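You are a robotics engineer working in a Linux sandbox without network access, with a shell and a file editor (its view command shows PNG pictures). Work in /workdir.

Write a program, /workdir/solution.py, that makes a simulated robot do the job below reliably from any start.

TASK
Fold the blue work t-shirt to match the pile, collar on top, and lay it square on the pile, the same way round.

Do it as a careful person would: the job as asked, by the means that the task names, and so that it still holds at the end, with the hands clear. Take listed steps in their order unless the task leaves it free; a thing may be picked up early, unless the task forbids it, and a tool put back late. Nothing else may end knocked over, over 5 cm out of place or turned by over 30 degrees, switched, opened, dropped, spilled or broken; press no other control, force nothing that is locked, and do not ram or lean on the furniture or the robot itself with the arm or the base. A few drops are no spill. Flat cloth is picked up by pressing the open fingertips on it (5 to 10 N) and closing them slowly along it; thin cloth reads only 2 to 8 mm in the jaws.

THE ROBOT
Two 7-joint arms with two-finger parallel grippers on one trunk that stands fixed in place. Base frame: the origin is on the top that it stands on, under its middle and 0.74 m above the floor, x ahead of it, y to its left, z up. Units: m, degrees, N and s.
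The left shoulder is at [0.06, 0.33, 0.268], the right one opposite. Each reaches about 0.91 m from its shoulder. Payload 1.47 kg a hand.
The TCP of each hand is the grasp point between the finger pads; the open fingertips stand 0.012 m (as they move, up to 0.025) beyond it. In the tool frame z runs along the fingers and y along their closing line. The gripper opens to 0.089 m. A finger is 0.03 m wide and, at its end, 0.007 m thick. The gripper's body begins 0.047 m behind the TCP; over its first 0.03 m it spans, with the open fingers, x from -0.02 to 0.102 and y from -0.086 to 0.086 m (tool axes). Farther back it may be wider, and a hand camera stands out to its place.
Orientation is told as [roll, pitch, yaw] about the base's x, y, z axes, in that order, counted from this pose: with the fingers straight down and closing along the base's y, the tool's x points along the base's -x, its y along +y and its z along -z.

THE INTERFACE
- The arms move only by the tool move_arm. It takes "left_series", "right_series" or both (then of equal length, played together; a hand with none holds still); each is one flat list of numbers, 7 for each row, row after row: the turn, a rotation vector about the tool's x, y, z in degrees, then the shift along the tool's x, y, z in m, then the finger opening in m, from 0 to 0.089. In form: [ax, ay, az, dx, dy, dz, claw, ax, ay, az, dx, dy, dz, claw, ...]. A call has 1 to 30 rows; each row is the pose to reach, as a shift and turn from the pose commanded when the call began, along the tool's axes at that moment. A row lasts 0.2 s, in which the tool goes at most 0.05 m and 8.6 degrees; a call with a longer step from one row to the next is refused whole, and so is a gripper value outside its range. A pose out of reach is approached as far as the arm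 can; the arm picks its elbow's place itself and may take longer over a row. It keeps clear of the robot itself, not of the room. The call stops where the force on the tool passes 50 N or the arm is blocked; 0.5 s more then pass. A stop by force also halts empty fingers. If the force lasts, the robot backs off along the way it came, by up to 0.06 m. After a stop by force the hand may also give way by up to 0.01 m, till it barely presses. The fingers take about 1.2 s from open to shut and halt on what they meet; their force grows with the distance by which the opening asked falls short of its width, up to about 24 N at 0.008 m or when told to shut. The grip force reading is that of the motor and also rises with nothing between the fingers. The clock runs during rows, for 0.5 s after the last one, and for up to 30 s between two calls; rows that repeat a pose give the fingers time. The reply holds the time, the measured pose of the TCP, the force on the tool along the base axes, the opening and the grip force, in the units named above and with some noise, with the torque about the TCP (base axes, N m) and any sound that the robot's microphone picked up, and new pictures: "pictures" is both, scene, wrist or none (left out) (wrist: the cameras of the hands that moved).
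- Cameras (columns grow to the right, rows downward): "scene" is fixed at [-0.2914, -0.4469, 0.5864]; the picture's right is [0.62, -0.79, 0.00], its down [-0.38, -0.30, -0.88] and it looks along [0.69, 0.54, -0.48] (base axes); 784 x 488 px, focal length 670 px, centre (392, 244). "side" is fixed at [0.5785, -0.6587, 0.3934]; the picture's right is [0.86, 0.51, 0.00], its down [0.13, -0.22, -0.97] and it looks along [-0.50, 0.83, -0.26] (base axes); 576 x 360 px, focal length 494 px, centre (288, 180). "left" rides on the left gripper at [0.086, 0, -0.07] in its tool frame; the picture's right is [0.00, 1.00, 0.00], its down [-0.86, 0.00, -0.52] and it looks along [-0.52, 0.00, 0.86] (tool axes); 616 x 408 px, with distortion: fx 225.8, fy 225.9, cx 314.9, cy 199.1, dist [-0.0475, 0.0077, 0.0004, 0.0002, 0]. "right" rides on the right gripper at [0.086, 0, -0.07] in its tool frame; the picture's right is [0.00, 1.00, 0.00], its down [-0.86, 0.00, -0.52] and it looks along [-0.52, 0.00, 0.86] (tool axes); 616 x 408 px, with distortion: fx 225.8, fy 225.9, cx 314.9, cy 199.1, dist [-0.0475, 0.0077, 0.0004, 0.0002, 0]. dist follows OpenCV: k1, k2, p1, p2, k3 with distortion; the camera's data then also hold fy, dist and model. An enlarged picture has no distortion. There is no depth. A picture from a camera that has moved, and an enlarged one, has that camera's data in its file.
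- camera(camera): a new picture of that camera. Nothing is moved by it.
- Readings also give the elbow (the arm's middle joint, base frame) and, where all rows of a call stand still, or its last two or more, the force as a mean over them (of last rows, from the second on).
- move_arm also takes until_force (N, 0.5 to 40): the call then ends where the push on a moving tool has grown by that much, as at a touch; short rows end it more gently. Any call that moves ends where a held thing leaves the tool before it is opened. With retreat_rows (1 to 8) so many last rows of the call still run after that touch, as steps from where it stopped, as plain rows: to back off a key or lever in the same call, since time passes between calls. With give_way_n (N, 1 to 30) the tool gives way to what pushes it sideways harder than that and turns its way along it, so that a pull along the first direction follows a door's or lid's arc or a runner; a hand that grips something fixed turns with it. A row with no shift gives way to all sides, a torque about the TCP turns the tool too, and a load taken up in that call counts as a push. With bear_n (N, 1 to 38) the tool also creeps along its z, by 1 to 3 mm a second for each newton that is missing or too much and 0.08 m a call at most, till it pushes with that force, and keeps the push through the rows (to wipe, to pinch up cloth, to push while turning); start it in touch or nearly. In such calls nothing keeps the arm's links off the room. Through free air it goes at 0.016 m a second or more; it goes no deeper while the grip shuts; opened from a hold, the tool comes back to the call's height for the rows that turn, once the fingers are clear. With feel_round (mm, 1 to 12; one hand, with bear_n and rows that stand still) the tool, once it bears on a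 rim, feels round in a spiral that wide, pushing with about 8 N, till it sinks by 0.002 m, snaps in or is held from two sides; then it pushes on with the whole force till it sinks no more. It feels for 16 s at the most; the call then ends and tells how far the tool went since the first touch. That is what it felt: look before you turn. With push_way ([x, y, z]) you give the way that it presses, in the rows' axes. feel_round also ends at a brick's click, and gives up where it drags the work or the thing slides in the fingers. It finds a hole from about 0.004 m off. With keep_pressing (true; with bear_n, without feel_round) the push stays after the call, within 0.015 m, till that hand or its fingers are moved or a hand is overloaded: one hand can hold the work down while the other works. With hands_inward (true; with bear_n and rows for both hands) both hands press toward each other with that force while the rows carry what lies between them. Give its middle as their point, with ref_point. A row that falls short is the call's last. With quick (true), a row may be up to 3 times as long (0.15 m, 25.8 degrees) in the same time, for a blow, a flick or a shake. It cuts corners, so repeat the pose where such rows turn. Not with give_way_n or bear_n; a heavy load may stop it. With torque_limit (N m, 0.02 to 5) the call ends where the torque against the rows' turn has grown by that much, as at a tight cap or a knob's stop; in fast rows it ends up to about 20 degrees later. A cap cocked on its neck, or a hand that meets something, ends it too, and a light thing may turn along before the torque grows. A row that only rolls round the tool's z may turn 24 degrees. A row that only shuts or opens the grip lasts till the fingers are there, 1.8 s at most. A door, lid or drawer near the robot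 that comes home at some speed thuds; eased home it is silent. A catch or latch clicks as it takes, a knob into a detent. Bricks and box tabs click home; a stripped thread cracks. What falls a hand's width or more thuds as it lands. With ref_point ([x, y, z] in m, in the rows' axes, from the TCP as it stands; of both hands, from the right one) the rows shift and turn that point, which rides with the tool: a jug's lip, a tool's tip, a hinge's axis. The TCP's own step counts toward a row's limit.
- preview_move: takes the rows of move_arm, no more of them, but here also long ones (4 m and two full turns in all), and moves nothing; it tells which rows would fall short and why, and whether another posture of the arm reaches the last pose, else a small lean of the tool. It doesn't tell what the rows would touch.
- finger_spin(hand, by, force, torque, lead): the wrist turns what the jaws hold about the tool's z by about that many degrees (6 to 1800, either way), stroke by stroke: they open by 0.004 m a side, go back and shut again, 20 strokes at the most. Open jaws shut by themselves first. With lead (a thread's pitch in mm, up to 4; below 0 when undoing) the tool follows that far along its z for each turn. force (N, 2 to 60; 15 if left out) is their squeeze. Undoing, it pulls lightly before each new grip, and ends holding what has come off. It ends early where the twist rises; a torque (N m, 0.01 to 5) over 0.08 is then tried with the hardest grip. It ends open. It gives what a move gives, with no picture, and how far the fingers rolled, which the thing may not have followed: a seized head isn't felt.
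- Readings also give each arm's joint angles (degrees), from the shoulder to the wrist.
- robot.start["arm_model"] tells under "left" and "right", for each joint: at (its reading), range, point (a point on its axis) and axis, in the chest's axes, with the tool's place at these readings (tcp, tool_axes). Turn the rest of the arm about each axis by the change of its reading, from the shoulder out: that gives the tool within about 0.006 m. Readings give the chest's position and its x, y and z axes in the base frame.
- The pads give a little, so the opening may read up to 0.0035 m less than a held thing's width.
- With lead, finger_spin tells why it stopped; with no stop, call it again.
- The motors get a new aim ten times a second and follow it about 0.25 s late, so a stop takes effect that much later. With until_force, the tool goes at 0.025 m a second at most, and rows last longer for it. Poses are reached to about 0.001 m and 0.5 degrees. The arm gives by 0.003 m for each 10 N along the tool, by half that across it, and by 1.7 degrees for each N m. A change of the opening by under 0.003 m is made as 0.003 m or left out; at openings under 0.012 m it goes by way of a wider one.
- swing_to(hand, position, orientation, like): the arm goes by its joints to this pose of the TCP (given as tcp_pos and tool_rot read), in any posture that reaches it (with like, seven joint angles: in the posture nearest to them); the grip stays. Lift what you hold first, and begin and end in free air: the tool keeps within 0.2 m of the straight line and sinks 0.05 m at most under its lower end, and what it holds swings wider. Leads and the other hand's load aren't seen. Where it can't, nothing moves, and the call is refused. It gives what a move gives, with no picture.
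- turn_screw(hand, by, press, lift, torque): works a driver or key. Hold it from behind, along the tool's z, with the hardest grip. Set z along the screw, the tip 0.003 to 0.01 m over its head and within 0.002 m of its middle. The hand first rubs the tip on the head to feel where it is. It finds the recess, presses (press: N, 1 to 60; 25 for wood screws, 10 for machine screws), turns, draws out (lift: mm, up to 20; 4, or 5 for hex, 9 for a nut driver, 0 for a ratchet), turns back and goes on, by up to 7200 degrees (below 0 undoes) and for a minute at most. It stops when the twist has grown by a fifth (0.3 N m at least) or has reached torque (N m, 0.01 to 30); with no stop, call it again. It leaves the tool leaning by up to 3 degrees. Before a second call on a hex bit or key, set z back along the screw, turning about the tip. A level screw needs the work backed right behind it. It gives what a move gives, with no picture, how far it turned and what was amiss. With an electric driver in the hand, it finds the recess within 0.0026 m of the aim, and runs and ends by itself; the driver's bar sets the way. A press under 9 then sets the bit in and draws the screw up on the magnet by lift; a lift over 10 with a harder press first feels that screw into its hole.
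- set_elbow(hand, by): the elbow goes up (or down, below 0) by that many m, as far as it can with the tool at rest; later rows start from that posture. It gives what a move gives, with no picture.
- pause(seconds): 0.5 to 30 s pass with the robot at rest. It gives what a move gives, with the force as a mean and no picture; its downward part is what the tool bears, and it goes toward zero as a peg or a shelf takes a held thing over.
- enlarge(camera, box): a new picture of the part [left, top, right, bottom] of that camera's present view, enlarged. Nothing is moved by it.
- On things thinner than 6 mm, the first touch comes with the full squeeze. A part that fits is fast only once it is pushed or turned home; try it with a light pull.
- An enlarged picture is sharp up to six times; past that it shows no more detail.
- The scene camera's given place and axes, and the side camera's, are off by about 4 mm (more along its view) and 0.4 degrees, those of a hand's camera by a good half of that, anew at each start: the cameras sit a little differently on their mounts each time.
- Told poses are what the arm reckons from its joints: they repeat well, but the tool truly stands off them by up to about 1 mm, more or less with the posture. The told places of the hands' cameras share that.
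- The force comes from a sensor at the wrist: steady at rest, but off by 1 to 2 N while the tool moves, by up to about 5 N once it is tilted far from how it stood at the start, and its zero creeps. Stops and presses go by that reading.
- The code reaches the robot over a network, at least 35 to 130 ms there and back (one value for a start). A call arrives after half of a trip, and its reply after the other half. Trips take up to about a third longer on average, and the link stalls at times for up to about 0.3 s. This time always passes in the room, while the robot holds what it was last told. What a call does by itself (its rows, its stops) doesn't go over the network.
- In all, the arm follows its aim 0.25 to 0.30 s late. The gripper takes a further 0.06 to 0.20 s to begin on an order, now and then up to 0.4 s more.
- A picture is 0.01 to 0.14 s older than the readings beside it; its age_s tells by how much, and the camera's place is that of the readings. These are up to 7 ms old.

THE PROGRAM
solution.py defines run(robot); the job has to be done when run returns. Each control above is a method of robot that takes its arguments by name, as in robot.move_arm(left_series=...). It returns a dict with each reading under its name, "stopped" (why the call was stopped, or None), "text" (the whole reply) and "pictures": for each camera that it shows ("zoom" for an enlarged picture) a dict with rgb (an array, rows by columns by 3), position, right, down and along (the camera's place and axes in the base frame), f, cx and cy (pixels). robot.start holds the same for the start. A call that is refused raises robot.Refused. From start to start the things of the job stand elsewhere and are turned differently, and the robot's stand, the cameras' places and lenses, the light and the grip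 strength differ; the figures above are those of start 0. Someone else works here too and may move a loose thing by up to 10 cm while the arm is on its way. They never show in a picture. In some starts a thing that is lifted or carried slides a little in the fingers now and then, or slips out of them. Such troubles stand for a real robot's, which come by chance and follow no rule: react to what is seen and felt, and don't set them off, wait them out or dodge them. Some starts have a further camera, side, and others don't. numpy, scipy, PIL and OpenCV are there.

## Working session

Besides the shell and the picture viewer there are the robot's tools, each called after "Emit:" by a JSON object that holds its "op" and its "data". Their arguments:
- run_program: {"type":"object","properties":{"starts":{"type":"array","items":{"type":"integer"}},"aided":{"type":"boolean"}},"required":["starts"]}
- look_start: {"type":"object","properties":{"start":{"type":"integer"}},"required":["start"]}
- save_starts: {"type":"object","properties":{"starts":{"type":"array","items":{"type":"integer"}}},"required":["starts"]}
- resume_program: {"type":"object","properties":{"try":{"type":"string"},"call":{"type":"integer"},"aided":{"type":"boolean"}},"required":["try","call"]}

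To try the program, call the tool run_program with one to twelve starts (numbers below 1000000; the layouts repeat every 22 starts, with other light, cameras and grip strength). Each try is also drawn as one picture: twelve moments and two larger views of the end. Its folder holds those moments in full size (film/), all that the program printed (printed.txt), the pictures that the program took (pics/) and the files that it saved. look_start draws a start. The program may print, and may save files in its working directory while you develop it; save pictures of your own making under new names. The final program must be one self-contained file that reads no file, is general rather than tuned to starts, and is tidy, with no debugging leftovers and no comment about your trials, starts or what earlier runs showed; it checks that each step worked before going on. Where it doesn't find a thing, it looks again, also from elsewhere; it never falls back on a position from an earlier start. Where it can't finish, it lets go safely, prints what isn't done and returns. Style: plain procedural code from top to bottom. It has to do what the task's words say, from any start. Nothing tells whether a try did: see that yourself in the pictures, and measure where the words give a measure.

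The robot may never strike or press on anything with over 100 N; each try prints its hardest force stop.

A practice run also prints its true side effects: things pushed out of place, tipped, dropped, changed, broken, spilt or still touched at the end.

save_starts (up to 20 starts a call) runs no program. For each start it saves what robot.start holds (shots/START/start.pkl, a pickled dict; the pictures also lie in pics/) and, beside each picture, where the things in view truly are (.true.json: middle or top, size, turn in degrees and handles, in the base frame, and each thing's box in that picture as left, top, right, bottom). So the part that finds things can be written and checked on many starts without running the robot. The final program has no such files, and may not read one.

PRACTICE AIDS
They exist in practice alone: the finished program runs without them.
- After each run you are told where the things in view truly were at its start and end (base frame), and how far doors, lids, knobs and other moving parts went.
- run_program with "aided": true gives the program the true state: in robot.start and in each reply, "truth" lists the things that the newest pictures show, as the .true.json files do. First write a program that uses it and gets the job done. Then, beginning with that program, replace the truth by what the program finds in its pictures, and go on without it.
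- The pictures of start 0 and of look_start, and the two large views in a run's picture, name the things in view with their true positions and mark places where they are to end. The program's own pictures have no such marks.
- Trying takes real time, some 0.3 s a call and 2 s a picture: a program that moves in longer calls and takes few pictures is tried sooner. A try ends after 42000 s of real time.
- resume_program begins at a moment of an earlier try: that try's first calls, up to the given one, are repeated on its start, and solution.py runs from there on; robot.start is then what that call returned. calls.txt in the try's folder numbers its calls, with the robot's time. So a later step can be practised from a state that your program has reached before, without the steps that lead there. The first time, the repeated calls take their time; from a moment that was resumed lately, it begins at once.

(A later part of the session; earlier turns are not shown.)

```bash
cd /workdir && ls runs | tail -20 && for d in runs/015_start*; do echo "=== $d"; cat $d/log.txt | cut -c1-220; done | head -400
```

```text
007_start7
008_start7
009_start7
010_start7
011_start7
012_start7
013_start7
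014_start7
015_start0
015_start10
015_start15
015_start16
015_start17
015_start2
015_start3
015_start5
015_start6
015_start7
015_start8
015_start9
=== runs/015_start0
[0 0] == survey () wall 0
[5 10]  at [0.38  0.24  0.525] [ 0.38  -0.24   0.524] err [0.001 0.001] dq [6. 6.] w [88.8 88.8] F [0. 1.]
[7 10]   find_table (array([ 0.138, -0.189, 89.5  ]), np.float64(0.4835453058543958))
[7 10]   find_pile (array([   0.198,   -0.588, -178.5  ]), np.float32(0.90533745))
[7 10]    -> survey None
[12 22]   find_print [  0.258  -0.594 177.24 ]
[16 26]   far_ends [[ 0.116  0.208] [ 0.367 -0.308]]
[16 26]  plans 18 6.6s [24, 26, 26, 28] ((180, -90), array([  0.448,  -0.118, 180.   ]))
[18 44]  hover dq [0.852 1.104]
[19 44]   !! preview_move every row is in reach 
[19 44]   shortfall 0.0
[21 49]  plans 4 3.6s [24, 25, 26, 27] [0.106 0.002 0.   ]
[23 63]  hover dq [9.103 0.378]
[24 63]   !! preview_move every row is in reach 
[24 63]   shortfall 0.0
[26 70]  plans 24 6.3s [64, 64, 80, 80] [  0.328  -0.106 270.   ]
[28 97]  hover dq [1.586 2.06 ]
[29 97]   !! preview_move every row is in reach 
[29 97]   shortfall 0.0
[31 102]  plans 16 7.0s [32, 38, 38, 40] (np.int64(0), 0)
[35 117]  hover dq [1.37  6.364]
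[36 117]   !! preview_move left hand would fall short row 8 (row 8: the arm would meet the other arm; short by 0.074 m and 73.0 degrees; another posture of the arm reaches the last pose)
[36 117]   shortfall 0.074
[38 126]  hover dq [1.096 7.082]
[39 126]   !! preview_move left hand would fall short row 8 (row 8: the arm would meet the other arm; short by 0.024 m and 21.0 degrees; another posture of the arm reaches the last pose)
[39 126]   !! preview_move right hand would fall short row 8 (row 8: the arm would meet the other arm; short by 0.028 m and 14.0 degrees; another posture of the arm reaches the last pose)
[39 126]   shortfall 0.028
[41 136]   !! move_arm left hand out of reach, approached as far as the arm can row 2 (row 2: the arm would meet the other arm; short by 0.008 m and 6.0 degrees)
[41 136]  at [ 0.056 -0.521  0.43 ] [ 0.078 -0.668  0.435] err [0.051 0.073] dq [ 34. 109.] w [88.8 88.8] F [1. 0.]
[44 139]  at [ 0.191 -0.514  0.245] [ 0.184 -0.666  0.245] err [0.001 0.   ] dq [  1. 105.] w [88.8 88.8] F [0. 1.]
[47 141]  at [ 0.346 -0.522  0.092] [ 0.339 -0.673  0.089] err [0.001 0.001] dq [  2. 110.] w [88.8 88.8] F [1. 0.]
[50 144]  at [ 0.346 -0.523  0.188] [ 0.338 -0.674  0.189] err [0.001 0.001] dq [  1. 111.] w [88.8 88.8] F [1. 1.]
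[56 156] END wall 346
=== runs/015_start10
[0 0] == survey () wall 0
[5 10]  at [0.38  0.24  0.524] [ 0.38  -0.24   0.524] err [0.001 0.001] dq [4. 5.] w [88.7 88.7] F [0. 1.]
[7 10]   find_table (array([ 0.135, -0.18 , 90.   ]), np.float64(0.5467691019961709))
[7 10]   find_pile (array([   0.149,   -0.564, -177.   ]), np.float32(0.92016757))
[7 10]    -> survey None
[12 23]   find_print [   0.211   -0.569 -179.804]
[17 28]   far_ends [[ 0.336  0.289] [ 0.193 -0.28 ]]
[17 28]  plans 18 6.0s [24, 24, 24, 24] ((180, 180), array([  0.154,   0.146, -10.   ]))
[19 48]  hover dq [1.835 3.385]
[20 48]   !! preview_move every row is in reach 
[20 48]   shortfall 0.0
[22 55]  plans 4 3.7s [34, 34, 35, 36] [0.106 0.002 0.   ]
[24 68]  hover dq [2.074 0.506]
[25 68]   !! preview_move every row is in reach 
[25 68]   shortfall 0.0
[27 75]  plans 24 7.0s [83, 83, 88, 88] [  0.328   0.098 270.   ]
[29 105]  hover dq [11.99   1.293]
[30 105]   !! preview_move every row is in reach 
[30 105]   shortfall 0.0
[32 113]  plans 16 7.2s [49, 54, 62, 91] (np.int64(0), 0)
[34 127]  hover dq [1.793 3.104]
[35 127]   !! preview_move left hand would fall short row 7, 8, 9, 10, 11, 12 (row 7: the arm would meet the other arm; short by 0.043 m and 7.0 degrees; no clear posture reaches the last pose from here; it does with the
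[35 127]   !! preview_move right hand would fall short row 11 (row 11: the arm would meet the other arm; short by 0.02 m and 1.0 degrees; another posture of the arm reaches the last pose)
[35 127]   shortfall 0.043
[39 132] REFUSED swing_to right [  14.   33.   48.   96.  -27.   63. -110.] it found no way there; nothing moved
[41 144]   !! move_arm right hand out of reach, approached as far as the arm can row 14 (row 14: the arm would meet the robot's body; short by 0.018 m and 2.0 degrees)
[41 144]  at [-0.029 -0.513  0.435] [ 0.031 -0.644  0.438] err [0.022 0.069] dq [  7. 241.] w [88.7 88.7] F [2. 1.]
[44 145]   !! move_arm right hand out of reach, approached as far as the arm can row 2 (row 2: the arm would meet the robot's body; short by 0.031 m and 3.0 degrees)
[44 145]  at [ 0.022 -0.5    0.37 ] [ 0.039 -0.644  0.401] err [0.174 0.187] dq [ 42. 240.] w [88.7 88.7] F [2. 0.]
[47 146]   !! move_arm right hand out of reach, approached as far as the arm can row 1 (row 1: the arm would meet the robot's body; short by 0.037 m and 4.0 degrees)
[47 146]  at [ 0.048 -0.499  0.343] [ 0.04  -0.644  0.402] err [0.354 0.404] dq [ 40. 223.] w [88.7 88.7] F [2. 0.]
[50 148]   !! move_arm left hand out of reach, approached as far as the arm can row 1 (row 1: the arm would meet the other arm; short by 0.027 m and 2.0 degrees)
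[50 148]   !! move_arm right hand out of reach, approached as far as the arm can row 1 (row 1: the arm would meet the robot's body; short by 0.036 m and 4.0 degrees)
[50 148]  at [ 0.052 -0.5    0.34 ] [ 0.039 -0.644  0.402] err [0.287 0.334] dq [ 40. 222.] w [88.7 88.7] F [2. 0.]
[52 153] STOPPED swing_to stopped (right hand): the arm was blocked; the commanded pose is now the measured one
[52 153] Traceback (most recent call last):
  File "solution.py", line 928, in run
    globals().get("experiment", _run)(robot)
    ~~~~~~~~~~~~~~~~~~~~~~~~~~~~~~~~~^^^^^^^
  File "solution.py", line 953, in experiment
    follow(legs["lift"]); snap("far"); follow(legs["lay"][:2]); snap("mid"); follow(legs["lay"][2:]); snap("end"); follow(legs["away"]); rest()
                                                                                                                                         ~~~~^^
  File "solution.py", line 329, in rest
    travel(posture_for(rest_aims()))
    ~~~~~~^^^^^^^^^^^^^^^^^^^^^^^^^^
  File "solution.py", line 315, in travel
    swing(side, angles)
    ~~~~~^^^^^^^^^^^^^^
  File "solution.py", line 297, in swing
    raise Setback(f"a swing was stopped: {stopped}")
<run_path>.Setback: a swing was stopped: stopped (right hand): the arm was blocked; the commanded pose is now the measured one

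[52 153] END wall 350
=== runs/015_start15
[0 0] == survey () wall 0
[5 10]  at [0.38  0.24  0.524] [ 0.38  -0.24   0.525] err [0.001 0.001] dq [6. 5.] w [88.9 88.9] F [0. 1.]
[7 10]   find_table (array([  0.235,  -0.169, 134.5  ]), np.float64(0.7053199692776329))
[7 10]   find_pile (array([   0.557,   -0.347, -130.   ]), np.float32(0.9284055))
[7 10]    -> survey None
[14 24]   find_print [   0.604   -0.296 -130.301]
[18 27]   far_ends [[-0.053  0.18 ] [ 0.452 -0.104]]
[18 27]  plans 18 6.0s [35, 35, 39, 39] ((180, -90), array([  0.394,   0.092, 220.   ]))
[22 46]  hover dq [3.284 2.881]
[23 46]   !! preview_move left hand would fall short row 4, 5, 6, 7, 8, 9, 10 (row 4: the arm would meet the robot's body; short by 0.1 m and 8.0 degrees; another posture of the arm reaches the last pose)
[23 46]   shortfall 0.1
[25 52]  hover dq [0.577 2.886]
[26 52]   !! preview_move left hand would fall short row 4, 5, 6, 7, 8, 9, 10 (row 4: the arm would meet the robot's body; short by 0.101 m and 9.0 degrees; another posture of the arm reaches the last pose)
[26 52]   shortfall 0.101
[30 60]  plans 4 4.1s [31, 33, 34, 37] [ 0.166 -0.124 45.   ]
[32 74]  hover dq [3.729 0.089]
[33 74]   !! preview_move every row is in reach 
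[33 74]   shortfall 0.0
[35 81]  plans 16 6.2s [70, 70, 77, 77] [  0.31    0.056 -50.   ]
[37 103]  hover dq [0.296 0.434]
[38 103]   !! preview_move left hand would fall short row 11, 12 (row 11: the arm would meet the robot's body; short by 0.117 m and 15.0 degrees; another posture of the arm reaches the last pose)
[38 103]   shortfall 0.117
[39 108]  hover dq [0.296 0.452]
[40 108]   !! preview_move left hand would fall short row 11, 12 (row 11: the arm would meet the robot's body; short by 0.117 m and 15.0 degrees; another posture of the arm reaches the last pose)
[40 108]   shortfall 0.117
[42 115]  plans 16 6.8s [8, 8, 8, 16] (np.int64(0), 0)
[44 128]  hover dq [3.042 0.254]
[45 128]   !! preview_move every row is in reach 
[45 128]   shortfall 0.0
[46 135]  at [ 0.384 -0.437  0.435] [ 0.501 -0.533  0.436] err [0.001 0.003] dq [3. 1.] w [88.9 88.9] F [0. 0.]
[49 138]  at [ 0.501 -0.301  0.245] [ 0.618 -0.4    0.247] err [0.001 0.003] dq [3. 0.] w [88.9 88.9] F [1. 1.]
[52 141]  at [ 0.602 -0.181  0.089] [ 0.717 -0.279  0.089] err [0.001 0.001] dq [2. 1.] w [88.9 88.9] F [0. 0.]
[55 143]  at [ 0.601 -0.182  0.189] [ 0.718 -0.281  0.19 ] err [0.    0.001] dq [2. 0.] w [88.9 88.9] F [0. 1.]
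[57 148] END wall 336
=== runs/015_start16
[0 0] == survey () wall 0
[5 10]  at [0.38  0.241 0.525] [ 0.38  -0.24   0.525] err [0.001 0.   ] dq [5. 5.] w [88.8 88.8] F [0. 0.]
[7 10]   find_table (array([  0.235,  -0.169, 134.5  ]), np.float64(0.601272439956665))
[7 10]   find_pile (array([   0.529,   -0.39 , -144.5  ]), np.float32(0.93932277))
[7 10]    -> survey None
[14 25]   find_print [   0.587   -0.356 -145.941]
[18 28]   far_ends [[ 0.012  0.214] [ 0.263 -0.326]]
[18 28]  plans 18 5.9s [36, 37, 37, 39] ((180, -90), array([  0.4 ,   0.11, 225.  ]))
[22 47]  hover dq [3.719 2.039]
[23 47]   !! preview_move left hand would fall short row 4, 5, 6, 7, 8, 9 (row 4: the arm would meet the robot's body; short by 0.047 m and 2.0 degrees; another posture of the arm reaches the last pose)
[23 47]   shortfall 0.047
[25 51]  hover dq [0.943 3.208]
[26 51]   !! preview_move every row is in reach 
[26 51]   shortfall 0.0
[32 62]  plans 4 4.4s [27, 28, 31, 32] [ 0.184 -0.16  45.   ]
[36 78]  hover dq [1.791 3.073]
[37 78]   !! preview_move every row is in reach 
[37 78]   shortfall 0.0
[41 88]  plans 16 6.3s [62, 62, 62, 64] [  0.286   0.014 125.   ]
[43 111]  hover dq [0.434 1.479]
[44 111]   !! preview_move every row is in reach 
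[44 111]   shortfall 0.0
[46 119]  plans 16 6.8s [15, 23, 31, 39] (np.int64(0), 0)
[48 130]  hover dq [2.323 1.182]
[49 130]   !! preview_move every row is in reach 
[49 130]   shortfall 0.0
[50 136]  at [ 0.338 -0.433  0.436] [ 0.421 -0.558  0.438] err [0.001 0.003] dq [3. 7.] w [88.8 88.8] F [1. 0.]
[53 138]  at [ 0.487 -0.332  0.247] [ 0.572 -0.458  0.245] err [0.002 0.   ] dq [1. 6.] w [88.8 88.8] F [1. 0.]
[56 141]  at [ 0.616 -0.244  0.09 ] [ 0.7   -0.372  0.089] err [0.001 0.002] dq [1. 5.] w [88.8 88.8] F [1. 0.]
[59 144]  at [ 0.615 -0.245  0.19 ] [ 0.7  -0.37  0.19] err [0.    0.001] dq [1. 4.] w [88.8 88.8] F [1. 0.]
[61 152] END wall 327
=== runs/015_start17
[0 0] == survey () wall 0
[5 10]  at [0.38  0.24  0.524] [ 0.38  -0.24   0.524] err [0.001 0.001] dq [6. 4.] w [88.9 88.9] F [1. 0.]
[7 10]   find_table (array([ 0.263,  0.185, 90.5  ]), np.float64(0.6044542814555921))
[7 10]   find_pile (array([0.251, 0.563, 6.   ]), np.float32(0.93882924))
[7 10]    -> survey None
[14 25]   find_print [0.179 0.566 4.701]
[21 32]   far_ends [[ 0.305  0.325] [ 0.138 -0.223]]
[21 32]  plans 18 7.0s [16, 16, 17, 17] ((-90, 0), array([0.298, 0.086, 0.   ]))
[23 52]  hover dq [2.237 0.646]
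[24 52]   !! preview_move every row is in reach 
[24 52]   shortfall 0.0
[26 58]  plans 12 5.6s [14, 16, 16, 16] [  0.55   0.05 160.  ]
[28 71]  hover dq [0.401 2.735]
[29 71]   !! preview_move every row is in reach 
[29 71]   shortfall 0.0
[31 76]  plans 32 9.2s [48, 48, 49, 49] [  0.412   0.074 265.   ]
[33 108]  hover dq [0.57  6.432]
[34 108]   !! preview_move every row is in reach 
[34 108]   shortfall 0.0
[36 114]  plans 16 7.1s [23, 28, 29, 35] (np.int64(1), 0)
[38 125]  hover dq [1.086 1.888]
[39 125]   !! preview_move every row is in reach 
[39 125]   shortfall 0.0
[40 131]  at [0.422 0.658 0.435] [0.427 0.505 0.432] err [0.001 0.002] dq [4. 6.] w [88.9 88.9] F [0. 0.]
[43 134]  at [0.243 0.647 0.244] [0.257 0.497 0.246] err [0.001 0.003] dq [2. 3.] w [88.9 88.9] F [0. 1.]
[46 138]  at [0.089 0.634 0.089] [0.102 0.483 0.093] err [0.001 0.003] dq [33.  2.] w [88.9 88.9] F [0. 1.]
[49 139]  at [0.088 0.636 0.189] [0.104 0.484 0.19 ] err [0.001 0.001] dq [28.  1.] w [88.9 88.9] F [0. 1.]
[50 139] REFUSED swing_to left [-35. -24. -24. 125. -24.  87.  34.] it found no way there; nothing moved
[50 139] Traceback (most recent call last):
  File "solution.py", line 928, in run
    globals().get("experiment", _run)(robot)
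    ~~~~~~~~~~~~~~~~~~~~~~~~~~~~~~~~~^^^^^^^
  File "solution.py", line 953, in experiment
    follow(legs["lift"]); snap("far"); follow(legs["lay"][:2]); snap("mid"); follow(legs["lay"][2:]); snap("end"); follow(legs["away"]); rest()
                                                                                                                                         ~~~~^^
  File "solution.py", line 329, in rest
    travel(posture_for(rest_aims()))
    ~~~~~~^^^^^^^^^^^^^^^^^^^^^^^^^^
  File "solution.py", line 315, in travel
    swing(side, angles)
    ~~~~~^^^^^^^^^^^^^^
  File "solution.py", line 294, in swing
    stopped = call("swing_to", hand=HANDS[side], position=(tip[0] - FINGERTIP * tool[0, :, 2]).tolist(),
              ~~~~^^^^^^^^^^^^^^^^^^^^^^^^^^^^^^^^^^^^^^^^^^^^^^^^^^^^^^^^^^^^^^^^^^^^^^^^^^^^^^^^^^^^^^
                   orientation=turn.tolist(), like=angles.tolist())["stopped"]
                   ^^^^^^^^^^^^^^^^^^^^^^^^^^^^^^^^^^^^^^^^^^^^^^^^
  File "solution.py", line 872, in call
    r = _call(control, **a)
  File "solution.py", line 232, in call
    reply = getattr(KNOWN["robot"], control)(**arguments)
           ~~~~~~~~~~~~^^
Refused: it found no way there; nothing moved

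[50 139] END wall 368
=== runs/015_start2
[0 0] == survey () wall 0
[5 11]  at [0.38  0.241 0.526] [ 0.38  -0.24   0.525] err [0.001 0.001] dq [5. 5.] w [88.8 88.8] F [0. 0.]
[7 11]   find_table (array([ 0.26 ,  0.185, 90.   ]), np.float64(0.5788630485534667))
[7 11]   find_pile (array([ 0.224,  0.566, -6.   ]), np.float32(0.9662268))
[7 11]    -> survey None
[14 27]   find_print [ 0.153  0.58  -5.413]
[18 30]   far_ends [[ 0.187  0.271] [ 0.3   -0.288]]
[18 30]  plans 18 6.4s [15, 15, 19, 19] ((-90, -90), array([0.298, 0.086, 0.   ]))
[20 48]  hover dq [0.826 1.601]
[21 48]   !! preview_move every row is in reach 
[21 48]   shortfall 0.0
[23 53]  plans 12 5.8s [14, 16, 16, 16] [  0.55    0.032 160.   ]
[25 66]  hover dq [0.258 0.249]
[26 66]   !! preview_move every row is in reach 
[26 66]   shortfall 0.0
[28 72]  plans 32 8.1s [41, 41, 41, 41] [  0.406   0.062 265.   ]
[30 103]  hover dq [0.908 4.812]
[31 103]   !! preview_move every row is in reach 
[31 103]   shortfall 0.0
[33 108]  plans 16 6.5s [25, 26, 27, 33] (np.int64(1), 1)
[35 120]  hover dq [1.041 1.163]
[36 120]   !! preview_move every row is in reach 
[36 120]   shortfall 0.0
[37 126]  at [0.408 0.631 0.436] [0.393 0.481 0.435] err [0.002 0.002] dq [3. 5.] w [88.8 88.8] F [0. 1.]
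[40 129]  at [0.23  0.649 0.245] [0.217 0.498 0.245] err [0.001 0.001] dq [3. 6.] w [88.8 88.8] F [0. 1.]
[43 133]  at [0.076 0.664 0.09 ] [0.094 0.509 0.188] err [0.    0.001] dq [28.  2.] w [88.8 88.8] F [0. 1.]
[46 134]  at [0.076 0.666 0.188] [0.097 0.511 0.192] err [0.    0.001] dq [23.  2.] w [88.8 88.8] F [0. 1.]
[47 134] REFUSED swing_to left [-18. -22. -31. 122. -23.  85.  23.] it found no way there; nothing moved
[47 134] Traceback (most recent call last):
  File "solution.py", line 928, in run
    globals().get("experiment", _run)(robot)
    ~~~~~~~~~~~~~~~~~~~~~~~~~~~~~~~~~^^^^^^^
  File "solution.py", line 953, in experiment
    follow(legs["lift"]); snap("far"); follow(legs["lay"][:2]); snap("mid"); follow(legs["lay"][2:]); snap("end"); follow(legs["away"]); rest()
                                                                                                                                         ~~~~^^
  File "solution.py", line 329, in rest
    travel(posture_for(rest_aims()))
    ~~~~~~^^^^^^^^^^^^^^^^^^^^^^^^^^
  File "solution.py", line 315, in travel
    swing(side, angles)
    ~~~~~^^^^^^^^^^^^^^
  File "solution.py", line 294, in swing
    stopped = call("swing_to", hand=HANDS[side], position=(tip[0] - FINGERTIP * tool[0, :, 2]).tolist(),
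              ~~~~^^^^^^^^^^^^^^^^^^^^^^^^^^^^^^^^^^^^^^^^^^^^^^^^^^^^^^^^^^^^^^^^^^^^^^^^^^^^^^^^^^^^^^
                   orientation=turn.tolist(), like=angles.tolist())["stopped"]
                   ^^^^^^^^^^^^^^^^^^^^^^^^^^^^^^^^^^^^^^^^^^^^^^^^
  File "solution.py", line 872, in call
    r = _call(control, **a)
  File "solution.py", line 232, in call
    reply = getattr(KNOWN["robot"], control)(**arguments)
           ~~~~~~~~~~~~^^
Refused: it found no way there; nothing moved

[47 134] END wall 353
=== runs/015_start3
[0 0] == survey () wall 0
[5 9]  at [0.379 0.24  0.524] [ 0.38  -0.24   0.524] err [0.001 0.001] dq [4. 4.] w [88.9 88.9] F [1. 1.]
[7 9]   find_table (array([ 0.239,  0.109, 90.5  ]), np.float64(0.5919578602439478))
[7 9]   find_pile (array([   0.369,   -0.249, -173.5  ]), np.float32(0.91995054))
[7 9]    -> survey None
[9 20] STOPPED swing_to stopped (right hand): the arm was blocked (forearm on something outside); the commanded pose is now the measured one
[9 20] Traceback (most recent call last):
  File "solution.py", line 928, in run
    globals().get("experiment", _run)(robot)
    ~~~~~~~~~~~~~~~~~~~~~~~~~~~~~~~~~^^^^^^^
  File "solution.py", line 934, in experiment
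    begin(robot); survey(); measure_pile()
                            ~~~~~~~~~~~~^^
  File "solution.py", line 698, in measure_pile
    lettering = find_print(view_of_pile(), outside(KNOWN["pile"], FOLDED, GRID) < -0.03, PILE_HEIGHT)
                           ~~~~~~~~~~~~^^
  File "solution.py", line 692, in view_of_pile
    travel(posture_for(aims))
    ~~~~~~^^^^^^^^^^^^^^^^^^^
  File "solution.py", line 315, in travel
    swing(side, angles)
    ~~~~~^^^^^^^^^^^^^^
  File "solution.py", line 297, in swing
    raise Setback(f"a swing was stopped: {stopped}")
<run_path>.Setback: a swing was stopped: stopped (right hand): the arm was blocked (forearm on something outside); the commanded pose is now the measured one

[9 20] END wall 39
=== runs/015_start5
[0 0] == survey () wall 0
[5 10]  at [0.38  0.24  0.524] [ 0.38  -0.24   0.524] err [0.001 0.001] dq [5. 4.] w [88.8 88.8] F [1. 1.]
[7 10]   find_table (array([  0.304,  -0.173, 135.   ]), np.float64(0.4613644875978169))
[7 10]   find_pile (array([   0.548,   -0.449, -126.   ]), np.float32(0.92459446))
[7 10]    -> survey None
[14 25]   find_print [   0.591   -0.4   -127.731]
[19 30]   far_ends [[ 0.028  0.143] [ 0.523 -0.126]]
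[19 30]  plans 18 6.4s [26, 26, 26, 28] ((0, -90), array([ 0.244, -0.088, 40.   ]))
[23 51]  hover dq [2.795 0.398]
[24 51]   !! preview_move every row is in reach 
[24 51]   shortfall 0.0
[28 60]  plans 8 4.6s [24, 25, 28, 30] [ 0.202 -0.142 45.   ]
[32 78]  hover dq [2.49  4.687]
[33 78]   !! preview_move every row is in reach 
[33 78]   shortfall 0.0
[37 89]  plans 16 5.2s [99, 99, 106, 108] [  0.328   0.032 -50.   ]
[39 112]  hover dq [2.569 0.723]
[40 112]   !! preview_move every row is in reach 
[40 112]   shortfall 0.0
[42 118]  plans 16 7.1s [56, 56, 57, 64] (np.int64(0), 0)
[46 132]  hover dq [2.7   0.275]
[47 132]   !! preview_move every row is in reach 
[47 132]   shortfall 0.0
[48 140]  at [ 0.376 -0.528  0.43 ] [ 0.492 -0.634  0.431] err [0.001 0.005] dq [7. 1.] w [88.8 88.8] F [1. 1.]
[51 143]  at [ 0.49  -0.408  0.245] [ 0.608 -0.502  0.246] err [0.001 0.001] dq [4. 0.] w [88.8 88.8] F [1. 1.]
[54 146]  at [ 0.584 -0.286  0.092] [ 0.703 -0.38   0.09 ] err [0.002 0.001] dq [5. 0.] w [88.8 88.8] F [1. 0.]
[57 149]  at [ 0.583 -0.286  0.188] [ 0.704 -0.379  0.189] err [0.002 0.001] dq [6. 0.] w [88.8 88.8] F [0. 0.]
[59 155] END wall 349
=== runs/015_start6
[0 0] == survey () wall 0
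[5 10]  at [0.38  0.24  0.525] [ 0.381 -0.24   0.524] err [0.001 0.001] dq [4. 5.] w [88.9 88.9] F [1. 2.]
[7 10]   find_table (array([ 0.138, -0.179, 89.5  ]), np.float64(0.5320377550627056))
[7 10]   find_pile (array([  0.21,  -0.57, 176.  ]), np.float32(0.9140261))
[7 10]    -> survey None
[10 21]   find_print [  0.263  -0.584 174.047]
[14 25]   far_ends [[ 0.186  0.287] [ 0.219 -0.292]]
[14 25]  plans 18 6.3s [23, 24, 26, 26] ((-90, -90), array([  0.454,   0.104, 180.   ]))
[16 43]  hover dq [1.068 1.401]
[17 43]   !! preview_move every row is in reach 
[17 43]   shortfall 0.0
[19 49]  plans 8 3.7s [23, 25, 27, 31] [0.106 0.002 0.   ]
[21 62]  hover dq [3.583 5.07 ]
[22 62]   !! preview_move every row is in reach 
[22 62]   shortfall 0.0
[24 70]  plans 32 8.7s [75, 76, 76, 85] [  0.28  -0.07 -75.  ]
[26 103]  hover dq [2.323 0.628]
[27 103]   !! preview_move every row is in reach 
[27 103]   shortfall 0.0
[29 110]  plans 16 7.1s [31, 40, 42, 48] (np.int64(0), 0)
[31 122]  hover dq [3.419 2.674]
[32 122]   !! preview_move left hand would fall short row 7 (row 7: the arm would meet the other arm; short by 0.332 m and 59.0 degrees; no clear posture reaches the last pose from here)
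[32 122]   shortfall 0.332
[34 124]  hover dq [4.233 3.553]
[35 124]   !! preview_move left hand would fall short row 7 (row 7: the arm would meet the other arm; short by 0.032 m and 5.0 degrees; no clear posture reaches the last pose from here)
[35 124]   !! preview_move right hand would fall short row 7 (row 7: the arm would meet the robot's body; short by 0.035 m and 3.0 degrees; another posture of the arm reaches the last pose)
[35 124]   shortfall 0.035
[36 131] STOPPED move_arm stopped in row 27 (right hand): the arm was blocked (arm near the robot's body); the commanded pose is now the measured one
[36 131]   !! move_arm left hand out of reach, approached as far as the arm can row 27 (row 27: the arm would meet the other arm; short by 0.026 m and 4.0 degrees)
[36 131]   !! move_arm right hand out of reach, approached as far as the arm can row 27 (row 27: the arm would meet the robot's body; short by 0.026 m and 2.0 degrees)
[36 131] Traceback (most recent call last):
  File "solution.py", line 928, in run
    globals().get("experiment", _run)(robot)
    ~~~~~~~~~~~~~~~~~~~~~~~~~~~~~~~~~^^^^^^^
  File "solution.py", line 953, in experiment
    follow(legs["lift"]); snap("far"); follow(legs["lay"][:2]); snap("mid"); follow(legs["lay"][2:]); snap("end"); follow(legs["away"]); rest()
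    ~~~~~~^^^^^^^^^^^^^^
  File "solution.py", line 895, in g
    t = time.process_time(); r = f(*a, **k); DEV["dt"] = time.process_time() - t
                                 ~^^^^^^^^^
  File "solution.py", line 274, in follow
    raise Setback(f"a move was stopped: {stopped}")
<run_path>.Setback: a move was stopped: stopped in row 27 (right hand): the arm was blocked (arm near the robot's body); the commanded pose is now the measured one

[36 131] END wall 338
=== runs/015_start7
[0 0] == survey () wall 0
[5 10]  at [0.38  0.24  0.525] [ 0.38  -0.24   0.525] err [0. 0.] dq [5. 6.] w [88.7 88.7] F [0. 1.]
[7 10]   find_table (array([ 0.26,  0.18, 90.  ]), np.float64(0.5684408087479441))
[7 10]   find_pile (array([0.225, 0.568, 1.5  ]), np.float32(0.94480634))
[7 10]    -> survey None
[14 25]   find_print [0.154 0.577 1.215]
[20 32]   far_ends [[ 0.201  0.327] [ 0.278 -0.235]]
[20 32]  plans 18 6.9s [14, 14, 15, 15] ((-90, -90), array([0.298, 0.092, 0.   ]))
[24 53]  hover dq [0.143 0.354]
[25 53]   !! preview_move every row is in reach 
[25 53]   shortfall 0.0
[29 62]  plans 12 6.1s [14, 16, 16, 17] [  0.55   0.05 160.  ]
[31 77]  hover dq [1.623 1.814]
[32 77]   !! preview_move every row is in reach 
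[32 77]   shortfall 0.0
[34 82]  plans 32 9.0s [42, 42, 42, 42] [  0.412   0.074 265.   ]
[36 115]  hover dq [0.769 5.025]
[37 115]   !! preview_move every row is in reach 
[37 115]   shortfall 0.0
[39 122]  plans 16 6.8s [21, 24, 27, 29] (np.int64(1), 0)
[41 133]  hover dq [1.575 2.35 ]
[42 133]   !! preview_move every row is in reach 
[42 133]   shortfall 0.0
```

```bash
cd /workdir && cat src/a_head.py src/b_plan.py src/c_move.py
```

```text
"""Fold the t-shirt like those on the pile and lay it on top of them.

The shirt is handled four times, each time with both hands:
1. It is hung from its sleeves and laid down so that the hem lies open.
2. It is hung from the hem and laid down front up, with the shoulders flat.
3. It is hung from one side fold and laid down over the other: a strip as wide as the pile.
4. The strip is hung from its middle, which halves it, and is laid on the pile, collar first.

Places are in the base frame, in m and degrees. Pairs are in the order left hand, right hand.
"""
import itertools
import re

import cv2
import numpy as np
from scipy import ndimage
from scipy.linalg import block_diag
from scipy.spatial.transform import Rotation, Slerp

HANDS = ("left", "right")
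WIDE_OPEN = 0.089
FINGERTIP = 0.0246

SHIRT_LENGTH = 0.685
SHIRT_WIDTH = 0.48
FOLDED = np.array([0.35, 0.275])
PILE_HEIGHT = 0.06
TABLE = np.array([1.2, 0.7])

# Maps of the workplace, as seen from above, have a value for each of these places.
CELL = 0.002
GRID = np.stack(np.meshgrid(np.arange(-0.5, 1.1, CELL), np.arange(-1.0, 1.0, CELL), indexing="ij"), -1)

# What the program knows: the robot, its last reply, its arms, the table and the pile.
KNOWN = {}


class Setback(Exception):
    """A step did not work."""


# ---------------------------------------------------------------- plane geometry

def heading(angle):
    return np.stack([np.cos(np.radians(angle)), np.sin(np.radians(angle))], -1)


def bearing(vector):
    return np.degrees(np.arctan2(vector[..., 1], vector[..., 0]))


def wrapped(angle):
    return (angle + 180) % 360 - 180


def from_frame(frame, points):
    """Table places of points given as (ahead, leftward) in a frame (x, y, angle)."""
    frame, points = np.asarray(frame, float), np.asarray(points, float)
    return (frame[..., :2] + points[..., :1] * heading(frame[..., 2])
            + points[..., 1:2] * heading(frame[..., 2] + 90))


def to_frame(frame, points):
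    return (np.asarray(points)[..., :2] - frame[:2]) @ heading(frame[2] + np.array([0, 90])).T


def outside(frame, size, points):
    """How far points lie outside a rectangle about a frame; below zero inside it."""
    over = np.abs(to_frame(frame, points)) - size / 2
    return np.linalg.norm(np.maximum(over, 0), axis=-1) + np.minimum(over.max(-1), 0)


def looked_up(values, points):
    """The values of a map at some points."""
    cells = (points[..., :2] - GRID[0, 0]) / CELL
    return ndimage.map_coordinates(values, np.moveaxis(cells, -1, 0), order=1, mode="nearest")


# ---------------------------------------------------------------- planning for the arms

# The robot as balls. Along an arm: shares of shoulder, elbow and wrist, then the radius.
ARM_BALLS = np.array([[1, 0, 0, .07], [.67, .33, 0, .06], [.33, .67, 0, .06], [0, 1, 0, .075],
                      [0, .75, .25, .065], [0, .5, .5, .06], [0, .25, .75, .055], [0, 0, 1, .06]])
HAND_BALLS = np.array([[0, 0, -.25, .052], [0, 0, -.18, .048], [0, 0, -.115, .052], [0, .04, -.065, .03],
                       [0, -.04, -.065, .03], [.055, 0, -.12, .025], [.085, 0, -.07, .028], [0, 0, -.015, .022]])
STAND_BALLS = np.array([[.06, y, z, .062] for y in (.33, -.33) for z in (.03, .1, .17)]
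                       + [[0, 0, .04, .055], [.05, 0, .1, .04], [-.05, 0, .1, .055]]
                       + [[.045 - z / 4, 0, z, .04] for z in np.arange(.16, .9, .07)])

# How firmly an aim holds a hand to its place, to level fingertips, to its twist, to its lean
# and to its distance from the other hand.
EXACT = (300, 60, 60, 60, 0)
PINCHING = (500, 60, 30, 3, 0)
PLUCKING = (300, 60, 1.5, 3, 0)
LAYING = (200, 3, 6, 1, 500)
CARRYING = (50, 1, 2, 0.7, 500)
LOOKING = (30, 10, 1, 10, 0)
LEAVING = (30, 1, 2, 0.7, 0)
FREE = (0, 0, 0, 0, 0)


def aim(tip, facing, firmness, lean=0.0):
    """A hand's aim: its fingertips' place, the bearing of its camera side and its lean that way."""
    return np.array([*tip, facing, lean, *firmness], float)


def aimed_axes(aims):
    turns = np.stack([aims[..., 3], -aims[..., 4]], -1).reshape(-1, 2)
    axes = Rotation.from_euler("ZY", turns, degrees=True).as_matrix() * [1, -1, -1]
    return axes.reshape(aims.shape[:-1] + (3, 3))


def arm_chain(side, angles):
    """Joint places, joint axes, fingertip and tool axes of one arm for rows of joint angles."""
    model = KNOWN["arms"][side]
    turn, shift = np.tile(np.eye(3), (len(angles), 1, 1)), KNOWN["chest"]
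    places, axes = [], []
    for axis, point, change in zip(model["axis"], model["point"], (angles - model["at"]).T):
        places.append(turn @ point + shift)
        axes.append(turn @ axis)
        turn = turn @ Rotation.from_rotvec(np.outer(change, axis), degrees=True).as_matrix()
        shift = places[-1] - turn @ point
    tool = turn @ model["tool_axes"].T
    return np.stack(places, 1), np.stack(axes, 1), turn @ model["tcp"] + shift + FINGERTIP * tool[:, :, 2], tool


def arm_balls(places, tip, tool):
    on_hand = tip[:, None] + (HAND_BALLS[:, :3] - [0, 0, FINGERTIP]) @ tool.transpose(0, 2, 1)
    return np.concatenate([ARM_BALLS[:, :3] @ places[:, [0, 3, 4]], on_hand], 1)


def overlap(balls, radii, others, other_radii):
    """How deep each ball lies in the others."""
    squares = ((balls ** 2).sum(-1)[..., None] + (others ** 2).sum(-1)[..., None, :]
               - 2 * balls @ np.swapaxes(others, -1, -2))
    depths = np.maximum(radii[:, None] + other_radii + 0.012 - np.sqrt(np.abs(squares)), 0)
    return np.sqrt(np.einsum("...i,...i", depths, depths))


def faults(postures, aims):
    """All that is amiss with each posture of both arms: missed aims, joint limits and lack of room."""
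    radii = np.r_[ARM_BALLS[:, 3], HAND_BALLS[:, 3]]
    wanted = aimed_axes(aims)
    terms, both, tips = [], [], []
    for side in (0, 1):
        angles, firmness = postures[:, side], aims[:, side, 5:]
        places, _, tip, tool = arm_chain(side, angles)
        askew = tool - wanted[:, side]
        terms += [firmness[:, :1] * (tip - aims[:, side, :3]), firmness[:, 1:2] * askew[:, 2:, 1],
                  firmness[:, 2:3] * askew[:, :2, 1], firmness[:, 3:4] * askew[:, :, 2]]
        low, high = KNOWN["arms"][side]["range"].T + [[8, 8, 8, 38, 8, 8, 8], [-8] * 7]
        terms += [0.5 * (angles - np.clip(angles, low, high)), 0.004 * angles[:, [2, 4]]]
        balls = arm_balls(places, tip, tool)
        off_pile = np.hypot(np.maximum(outside(KNOWN["pile"], FOLDED + 0.03, balls), 0),
                            np.maximum(balls[..., 2] - PILE_HEIGHT, 0))
        terms += [100 * np.maximum(radii + 0.015 - np.minimum(balls[..., 2], off_pile), 0),
                  120 * np.maximum(radii[3:] - looked_up(KNOWN["space"], balls[:, 3:]), 0),
                  100 * overlap(balls[:, 2:], radii[2:], STAND_BALLS[:, :3], STAND_BALLS[:, 3]),
                  100 * overlap(balls[:, 7:], radii[7:], balls[:, :3], radii[:3])]
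        both.append(balls)
        tips.append(tip)
    stretch = np.linalg.norm(tips[0] - tips[1], axis=1) - np.linalg.norm(aims[:, 0, :3] - aims[:, 1, :3], axis=1)
    terms.append((aims[:, :, 9].min(1) * stretch)[:, None])
    return np.concatenate(terms + [100 * overlap(both[0], radii, both[1], radii)], 1)


def step_weights(postures, by_rows):
    """The cost of the steps between postures, as a quadratic form.

    Rows move an arm by the least change of its joints, so a step that swings the elbow about a
    resting tool cannot be had and weighs heavily.
    """
    count = len(postures) - 1
    blocks = np.zeros((count, 2, 7, count, 2, 7))
    for side in (0, 1):
        places, axes, tip, _ = arm_chain(side, (postures[1:, side] + postures[:-1, side]) / 2)
        effects = np.concatenate([np.cross(axes, tip[:, None] - places), axes], 2)
        for step, idle in enumerate(np.linalg.svd(effects)[0][:, :, 6]):
            blocks[step, side, :, step, side] = 4e-4 * np.eye(7) + 0.06 * by_rows * np.outer(idle, idle)
    steps = np.kron(np.diff(np.eye(count + 1), axis=0), np.eye(14))
    return steps.T @ blocks.reshape(14 * count, -1) @ steps


def solve(aims, postures, rounds=25, movable=True, by_rows=True):
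    """Improve a run of postures toward a run of aims by damped least squares; gives cost and postures."""
    def cost_of(run):
        return (faults(run, aims) ** 2).sum() + run.ravel() @ weights @ run.ravel()

    count, damping = len(aims), 0.03
    free = np.repeat(np.broadcast_to(movable, (count, 2)), 7)
    nudges = 0.01 * np.eye(15)[:, 1:].reshape(15, 2, 7)
    for _ in range(rounds):
        weights = step_weights(postures, by_rows)
        terms = faults((postures[:, None] + nudges).reshape(-1, 2, 7), np.repeat(aims, 15, 0)).reshape(count, 15, -1)
        slopes = (terms[:, 1:] - terms[:, :1]) / 0.01
        gradient = (slopes @ terms[:, 0, :, None]).ravel() + weights @ postures.ravel()
        curvature = (block_diag(*(slopes @ slopes.transpose(0, 2, 1))) + weights)[np.ix_(free, free)]
        cost = cost_of(postures)
        while damping < 1e3:
            better = postures.copy()
            better.ravel()[free] -= np.linalg.solve(curvature + damping * np.eye(free.sum()), gradient[free])
            if cost_of(better) < cost:
                postures, damping = better, damping / 3
                break
            damping *= 5
        else:
            break
    return cost_of(postures), postures


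def first_guess(aims):
    """Postures near the aims, with each elbow straight above its arm."""
    bends = np.array(list(itertools.product(range(-100, 100, 8), range(36, 174, 8), range(-10, 170, 8))))
    samples = np.zeros((len(bends), 7))
    samples[:, [1, 3, 5]] = bends
    postures = np.zeros((len(aims), 2, 7))
    for side in (0, 1):
        places, _, tip, tool = arm_chain(side, samples)
        way = aims[:, side, :2] - places[0, 0, :2]
        misses = np.hypot(tip[:, 0] - places[0, 0, 0] - np.linalg.norm(way, axis=1)[:, None], tip[:, 2] - aims[:, side, 2:3])
        postures[:, side] = samples[np.argmin(12 * misses + np.abs(tool[:, 0, 2] - 0.15) + tool[:, 2, 2], 1)]
        sense = KNOWN["arms"][side]["axis"][0, 2]
        postures[:, side, 0] = sense * bearing(way)
        postures[:, side, 6] = np.clip(sense * np.unwrap(wrapped(bearing(way) - aims[:, side, 3]), period=360), -165, 165)
    return postures


# ---------------------------------------------------------------- moving

def call(control, **arguments):
    """Use a control of the robot and keep its readings."""
    reply = getattr(KNOWN["robot"], control)(**arguments)
    if "left_tcp_pos" in reply:
        KNOWN["reply"] = reply
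    return reply


def readings(name):
    return np.array([KNOWN["reply"][f"{hand}_{name}"] for hand in HANDS], float)


def pose_now(side):
    """The TCP and the tool's axes as last read."""
    return (readings("tcp_pos")[side],
            Rotation.from_euler("xyz", readings("tool_rot")[side], degrees=True).as_matrix() * [-1, 1, -1])


def rows_through(postures, sides, pace, turn):
    """The series that lead the hands through the poses of a run of postures, in rows of that size at most."""
    shifts, turns = [], []
    for side in sides:
        place, axes = pose_now(side)
        _, _, tips, tools = arm_chain(side, postures[:, side])
        shifts.append(np.r_[[np.zeros(3)], (tips - FINGERTIP * tools[:, :, 2] - place) @ axes])
        turns.append(Rotation.from_matrix(np.r_[[np.eye(3)], axes.T @ tools]))
    sizes = [np.linalg.norm(np.diff(shift, axis=0), axis=1) / pace for shift in shifts]
    sizes += [np.degrees((each[:-1].inv() * each[1:]).magnitude()) / turn for each in turns]
    marks = np.r_[0, np.cumsum(np.max(sizes, 0) // 1 + 1)]
    rows = np.arange(1, marks[-1] + 1)
    return {f"{HANDS[side]}_series": np.column_stack(
        [Slerp(marks, each)(rows).as_rotvec(degrees=True), *[np.interp(rows, marks, axis) for axis in shift.T],
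         np.full(len(rows), KNOWN["jaws"][side])]).ravel().tolist() for side, shift, each in zip(sides, shifts, turns)}


def follow(postures, sides=(0, 1), pace=0.04):
    """Move the hands through a run of postures, in as few calls as will do."""
    while len(postures):
        for count in range(len(postures), 0, -1):
            series = rows_through(postures[:count], sides, pace, 8.2)
            if all(len(rows) <= 30 * 7 for rows in series.values()):
                break
        stopped = call("move_arm", **series)["stopped"]
        if stopped:
            raise Setback(f"a move was stopped: {stopped}")
        postures = postures[count:]


def shortfall(postures, sides):
    """By how much the robot says it would miss the poses of a run of postures."""
    text = call("preview_move", **rows_through(postures, sides, np.inf, np.inf))["text"]
    return max(map(float, re.findall(r"short by (\d+\.?\d*) m", text)), default=0.0)


def set_jaws(openings, sides=(0, 1), **options):
    """Run the jaws through some openings while the hands stand still."""
    rows = [number for opening in openings for number in (0, 0, 0, 0, 0, 0, float(opening))]
    KNOWN["jaws"][list(sides)] = openings[-1]
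    call("move_arm", **{f"{HANDS[side]}_series": rows for side in sides}, **options)


def swing(side, angles):
    _, _, tip, tool = arm_chain(side, angles[None])
    turn = Rotation.from_matrix(tool[0] * [-1, 1, -1]).as_euler("xyz", degrees=True)
    stopped = call("swing_to", hand=HANDS[side], position=(tip[0] - FINGERTIP * tool[0, :, 2]).tolist(),
                   orientation=turn.tolist(), like=angles.tolist())["stopped"]
    if stopped:
        raise Setback(f"a swing was stopped: {stopped}")


def travel(goal, steps=6):
    """Bring the empty hands to a posture, one arm after the other, round whatever is in their way."""
    start = readings("joint angles")
    ways = []
    for order in ((0, 1), (1, 0)):
        shares = np.clip(np.arange(2 * steps + 1)[:, None] / steps - order, 0, 1)
        aims = np.tile(aim((0, 0, 0), 0, FREE), (len(shares), 2, 1))
        straight = start + shares[..., None] * (goal - start)
        cost, run = solve(aims, straight, 15, (shares > 0) & (shares < 1), by_rows=False)
        ways.append((cost, order, run, np.abs(run - straight).max((0, 2))))
    _, order, run, detours = min(ways)
    for turn, side in enumerate(order):
        part = run[turn * steps:(turn + 1) * steps + 1, side]
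        if np.abs(goal - start)[side].max() > 2:
            for angles in part[2::2] if detours[side] > 6 or np.abs(goal - start)[side, 0] > 90 else part[-1:]:
                swing(side, angles)


def rest_aims(lean=5.0):
    return np.array([aim((0.38, y, 0.525), 0, EXACT, lean) for y in (0.24, -0.24)])


def posture_for(aims):
    aims = np.array([aims, aims])
    return solve(aims, first_guess(aims))[1][0]


def rest():
    """Put both hands, open, where their cameras overlook the table."""
    travel(posture_for(rest_aims()))
    if KNOWN["jaws"].min() < WIDE_OPEN:
        set_jaws([WIDE_OPEN])


def hand_pictures(sides=(0, 1)):
    return [call("camera", camera=HANDS[side])["pictures"][HANDS[side]] for side in sides]


def pinch(opening, sides=(0, 1), force=6.0):
    """Press the open fingertips on the cloth and shut them slowly along it."""
    closing = np.linspace(opening, 0, int(opening / 0.014) + 2)
    set_jaws([opening, opening, *closing], sides, bear_n=force)


def check_grip(least, sides=(0, 1)):
    for side in sides:
        if readings("gripper_width")[side] < least:
            raise Setback(f"the {HANDS[side]} hand does not hold the cloth")
```

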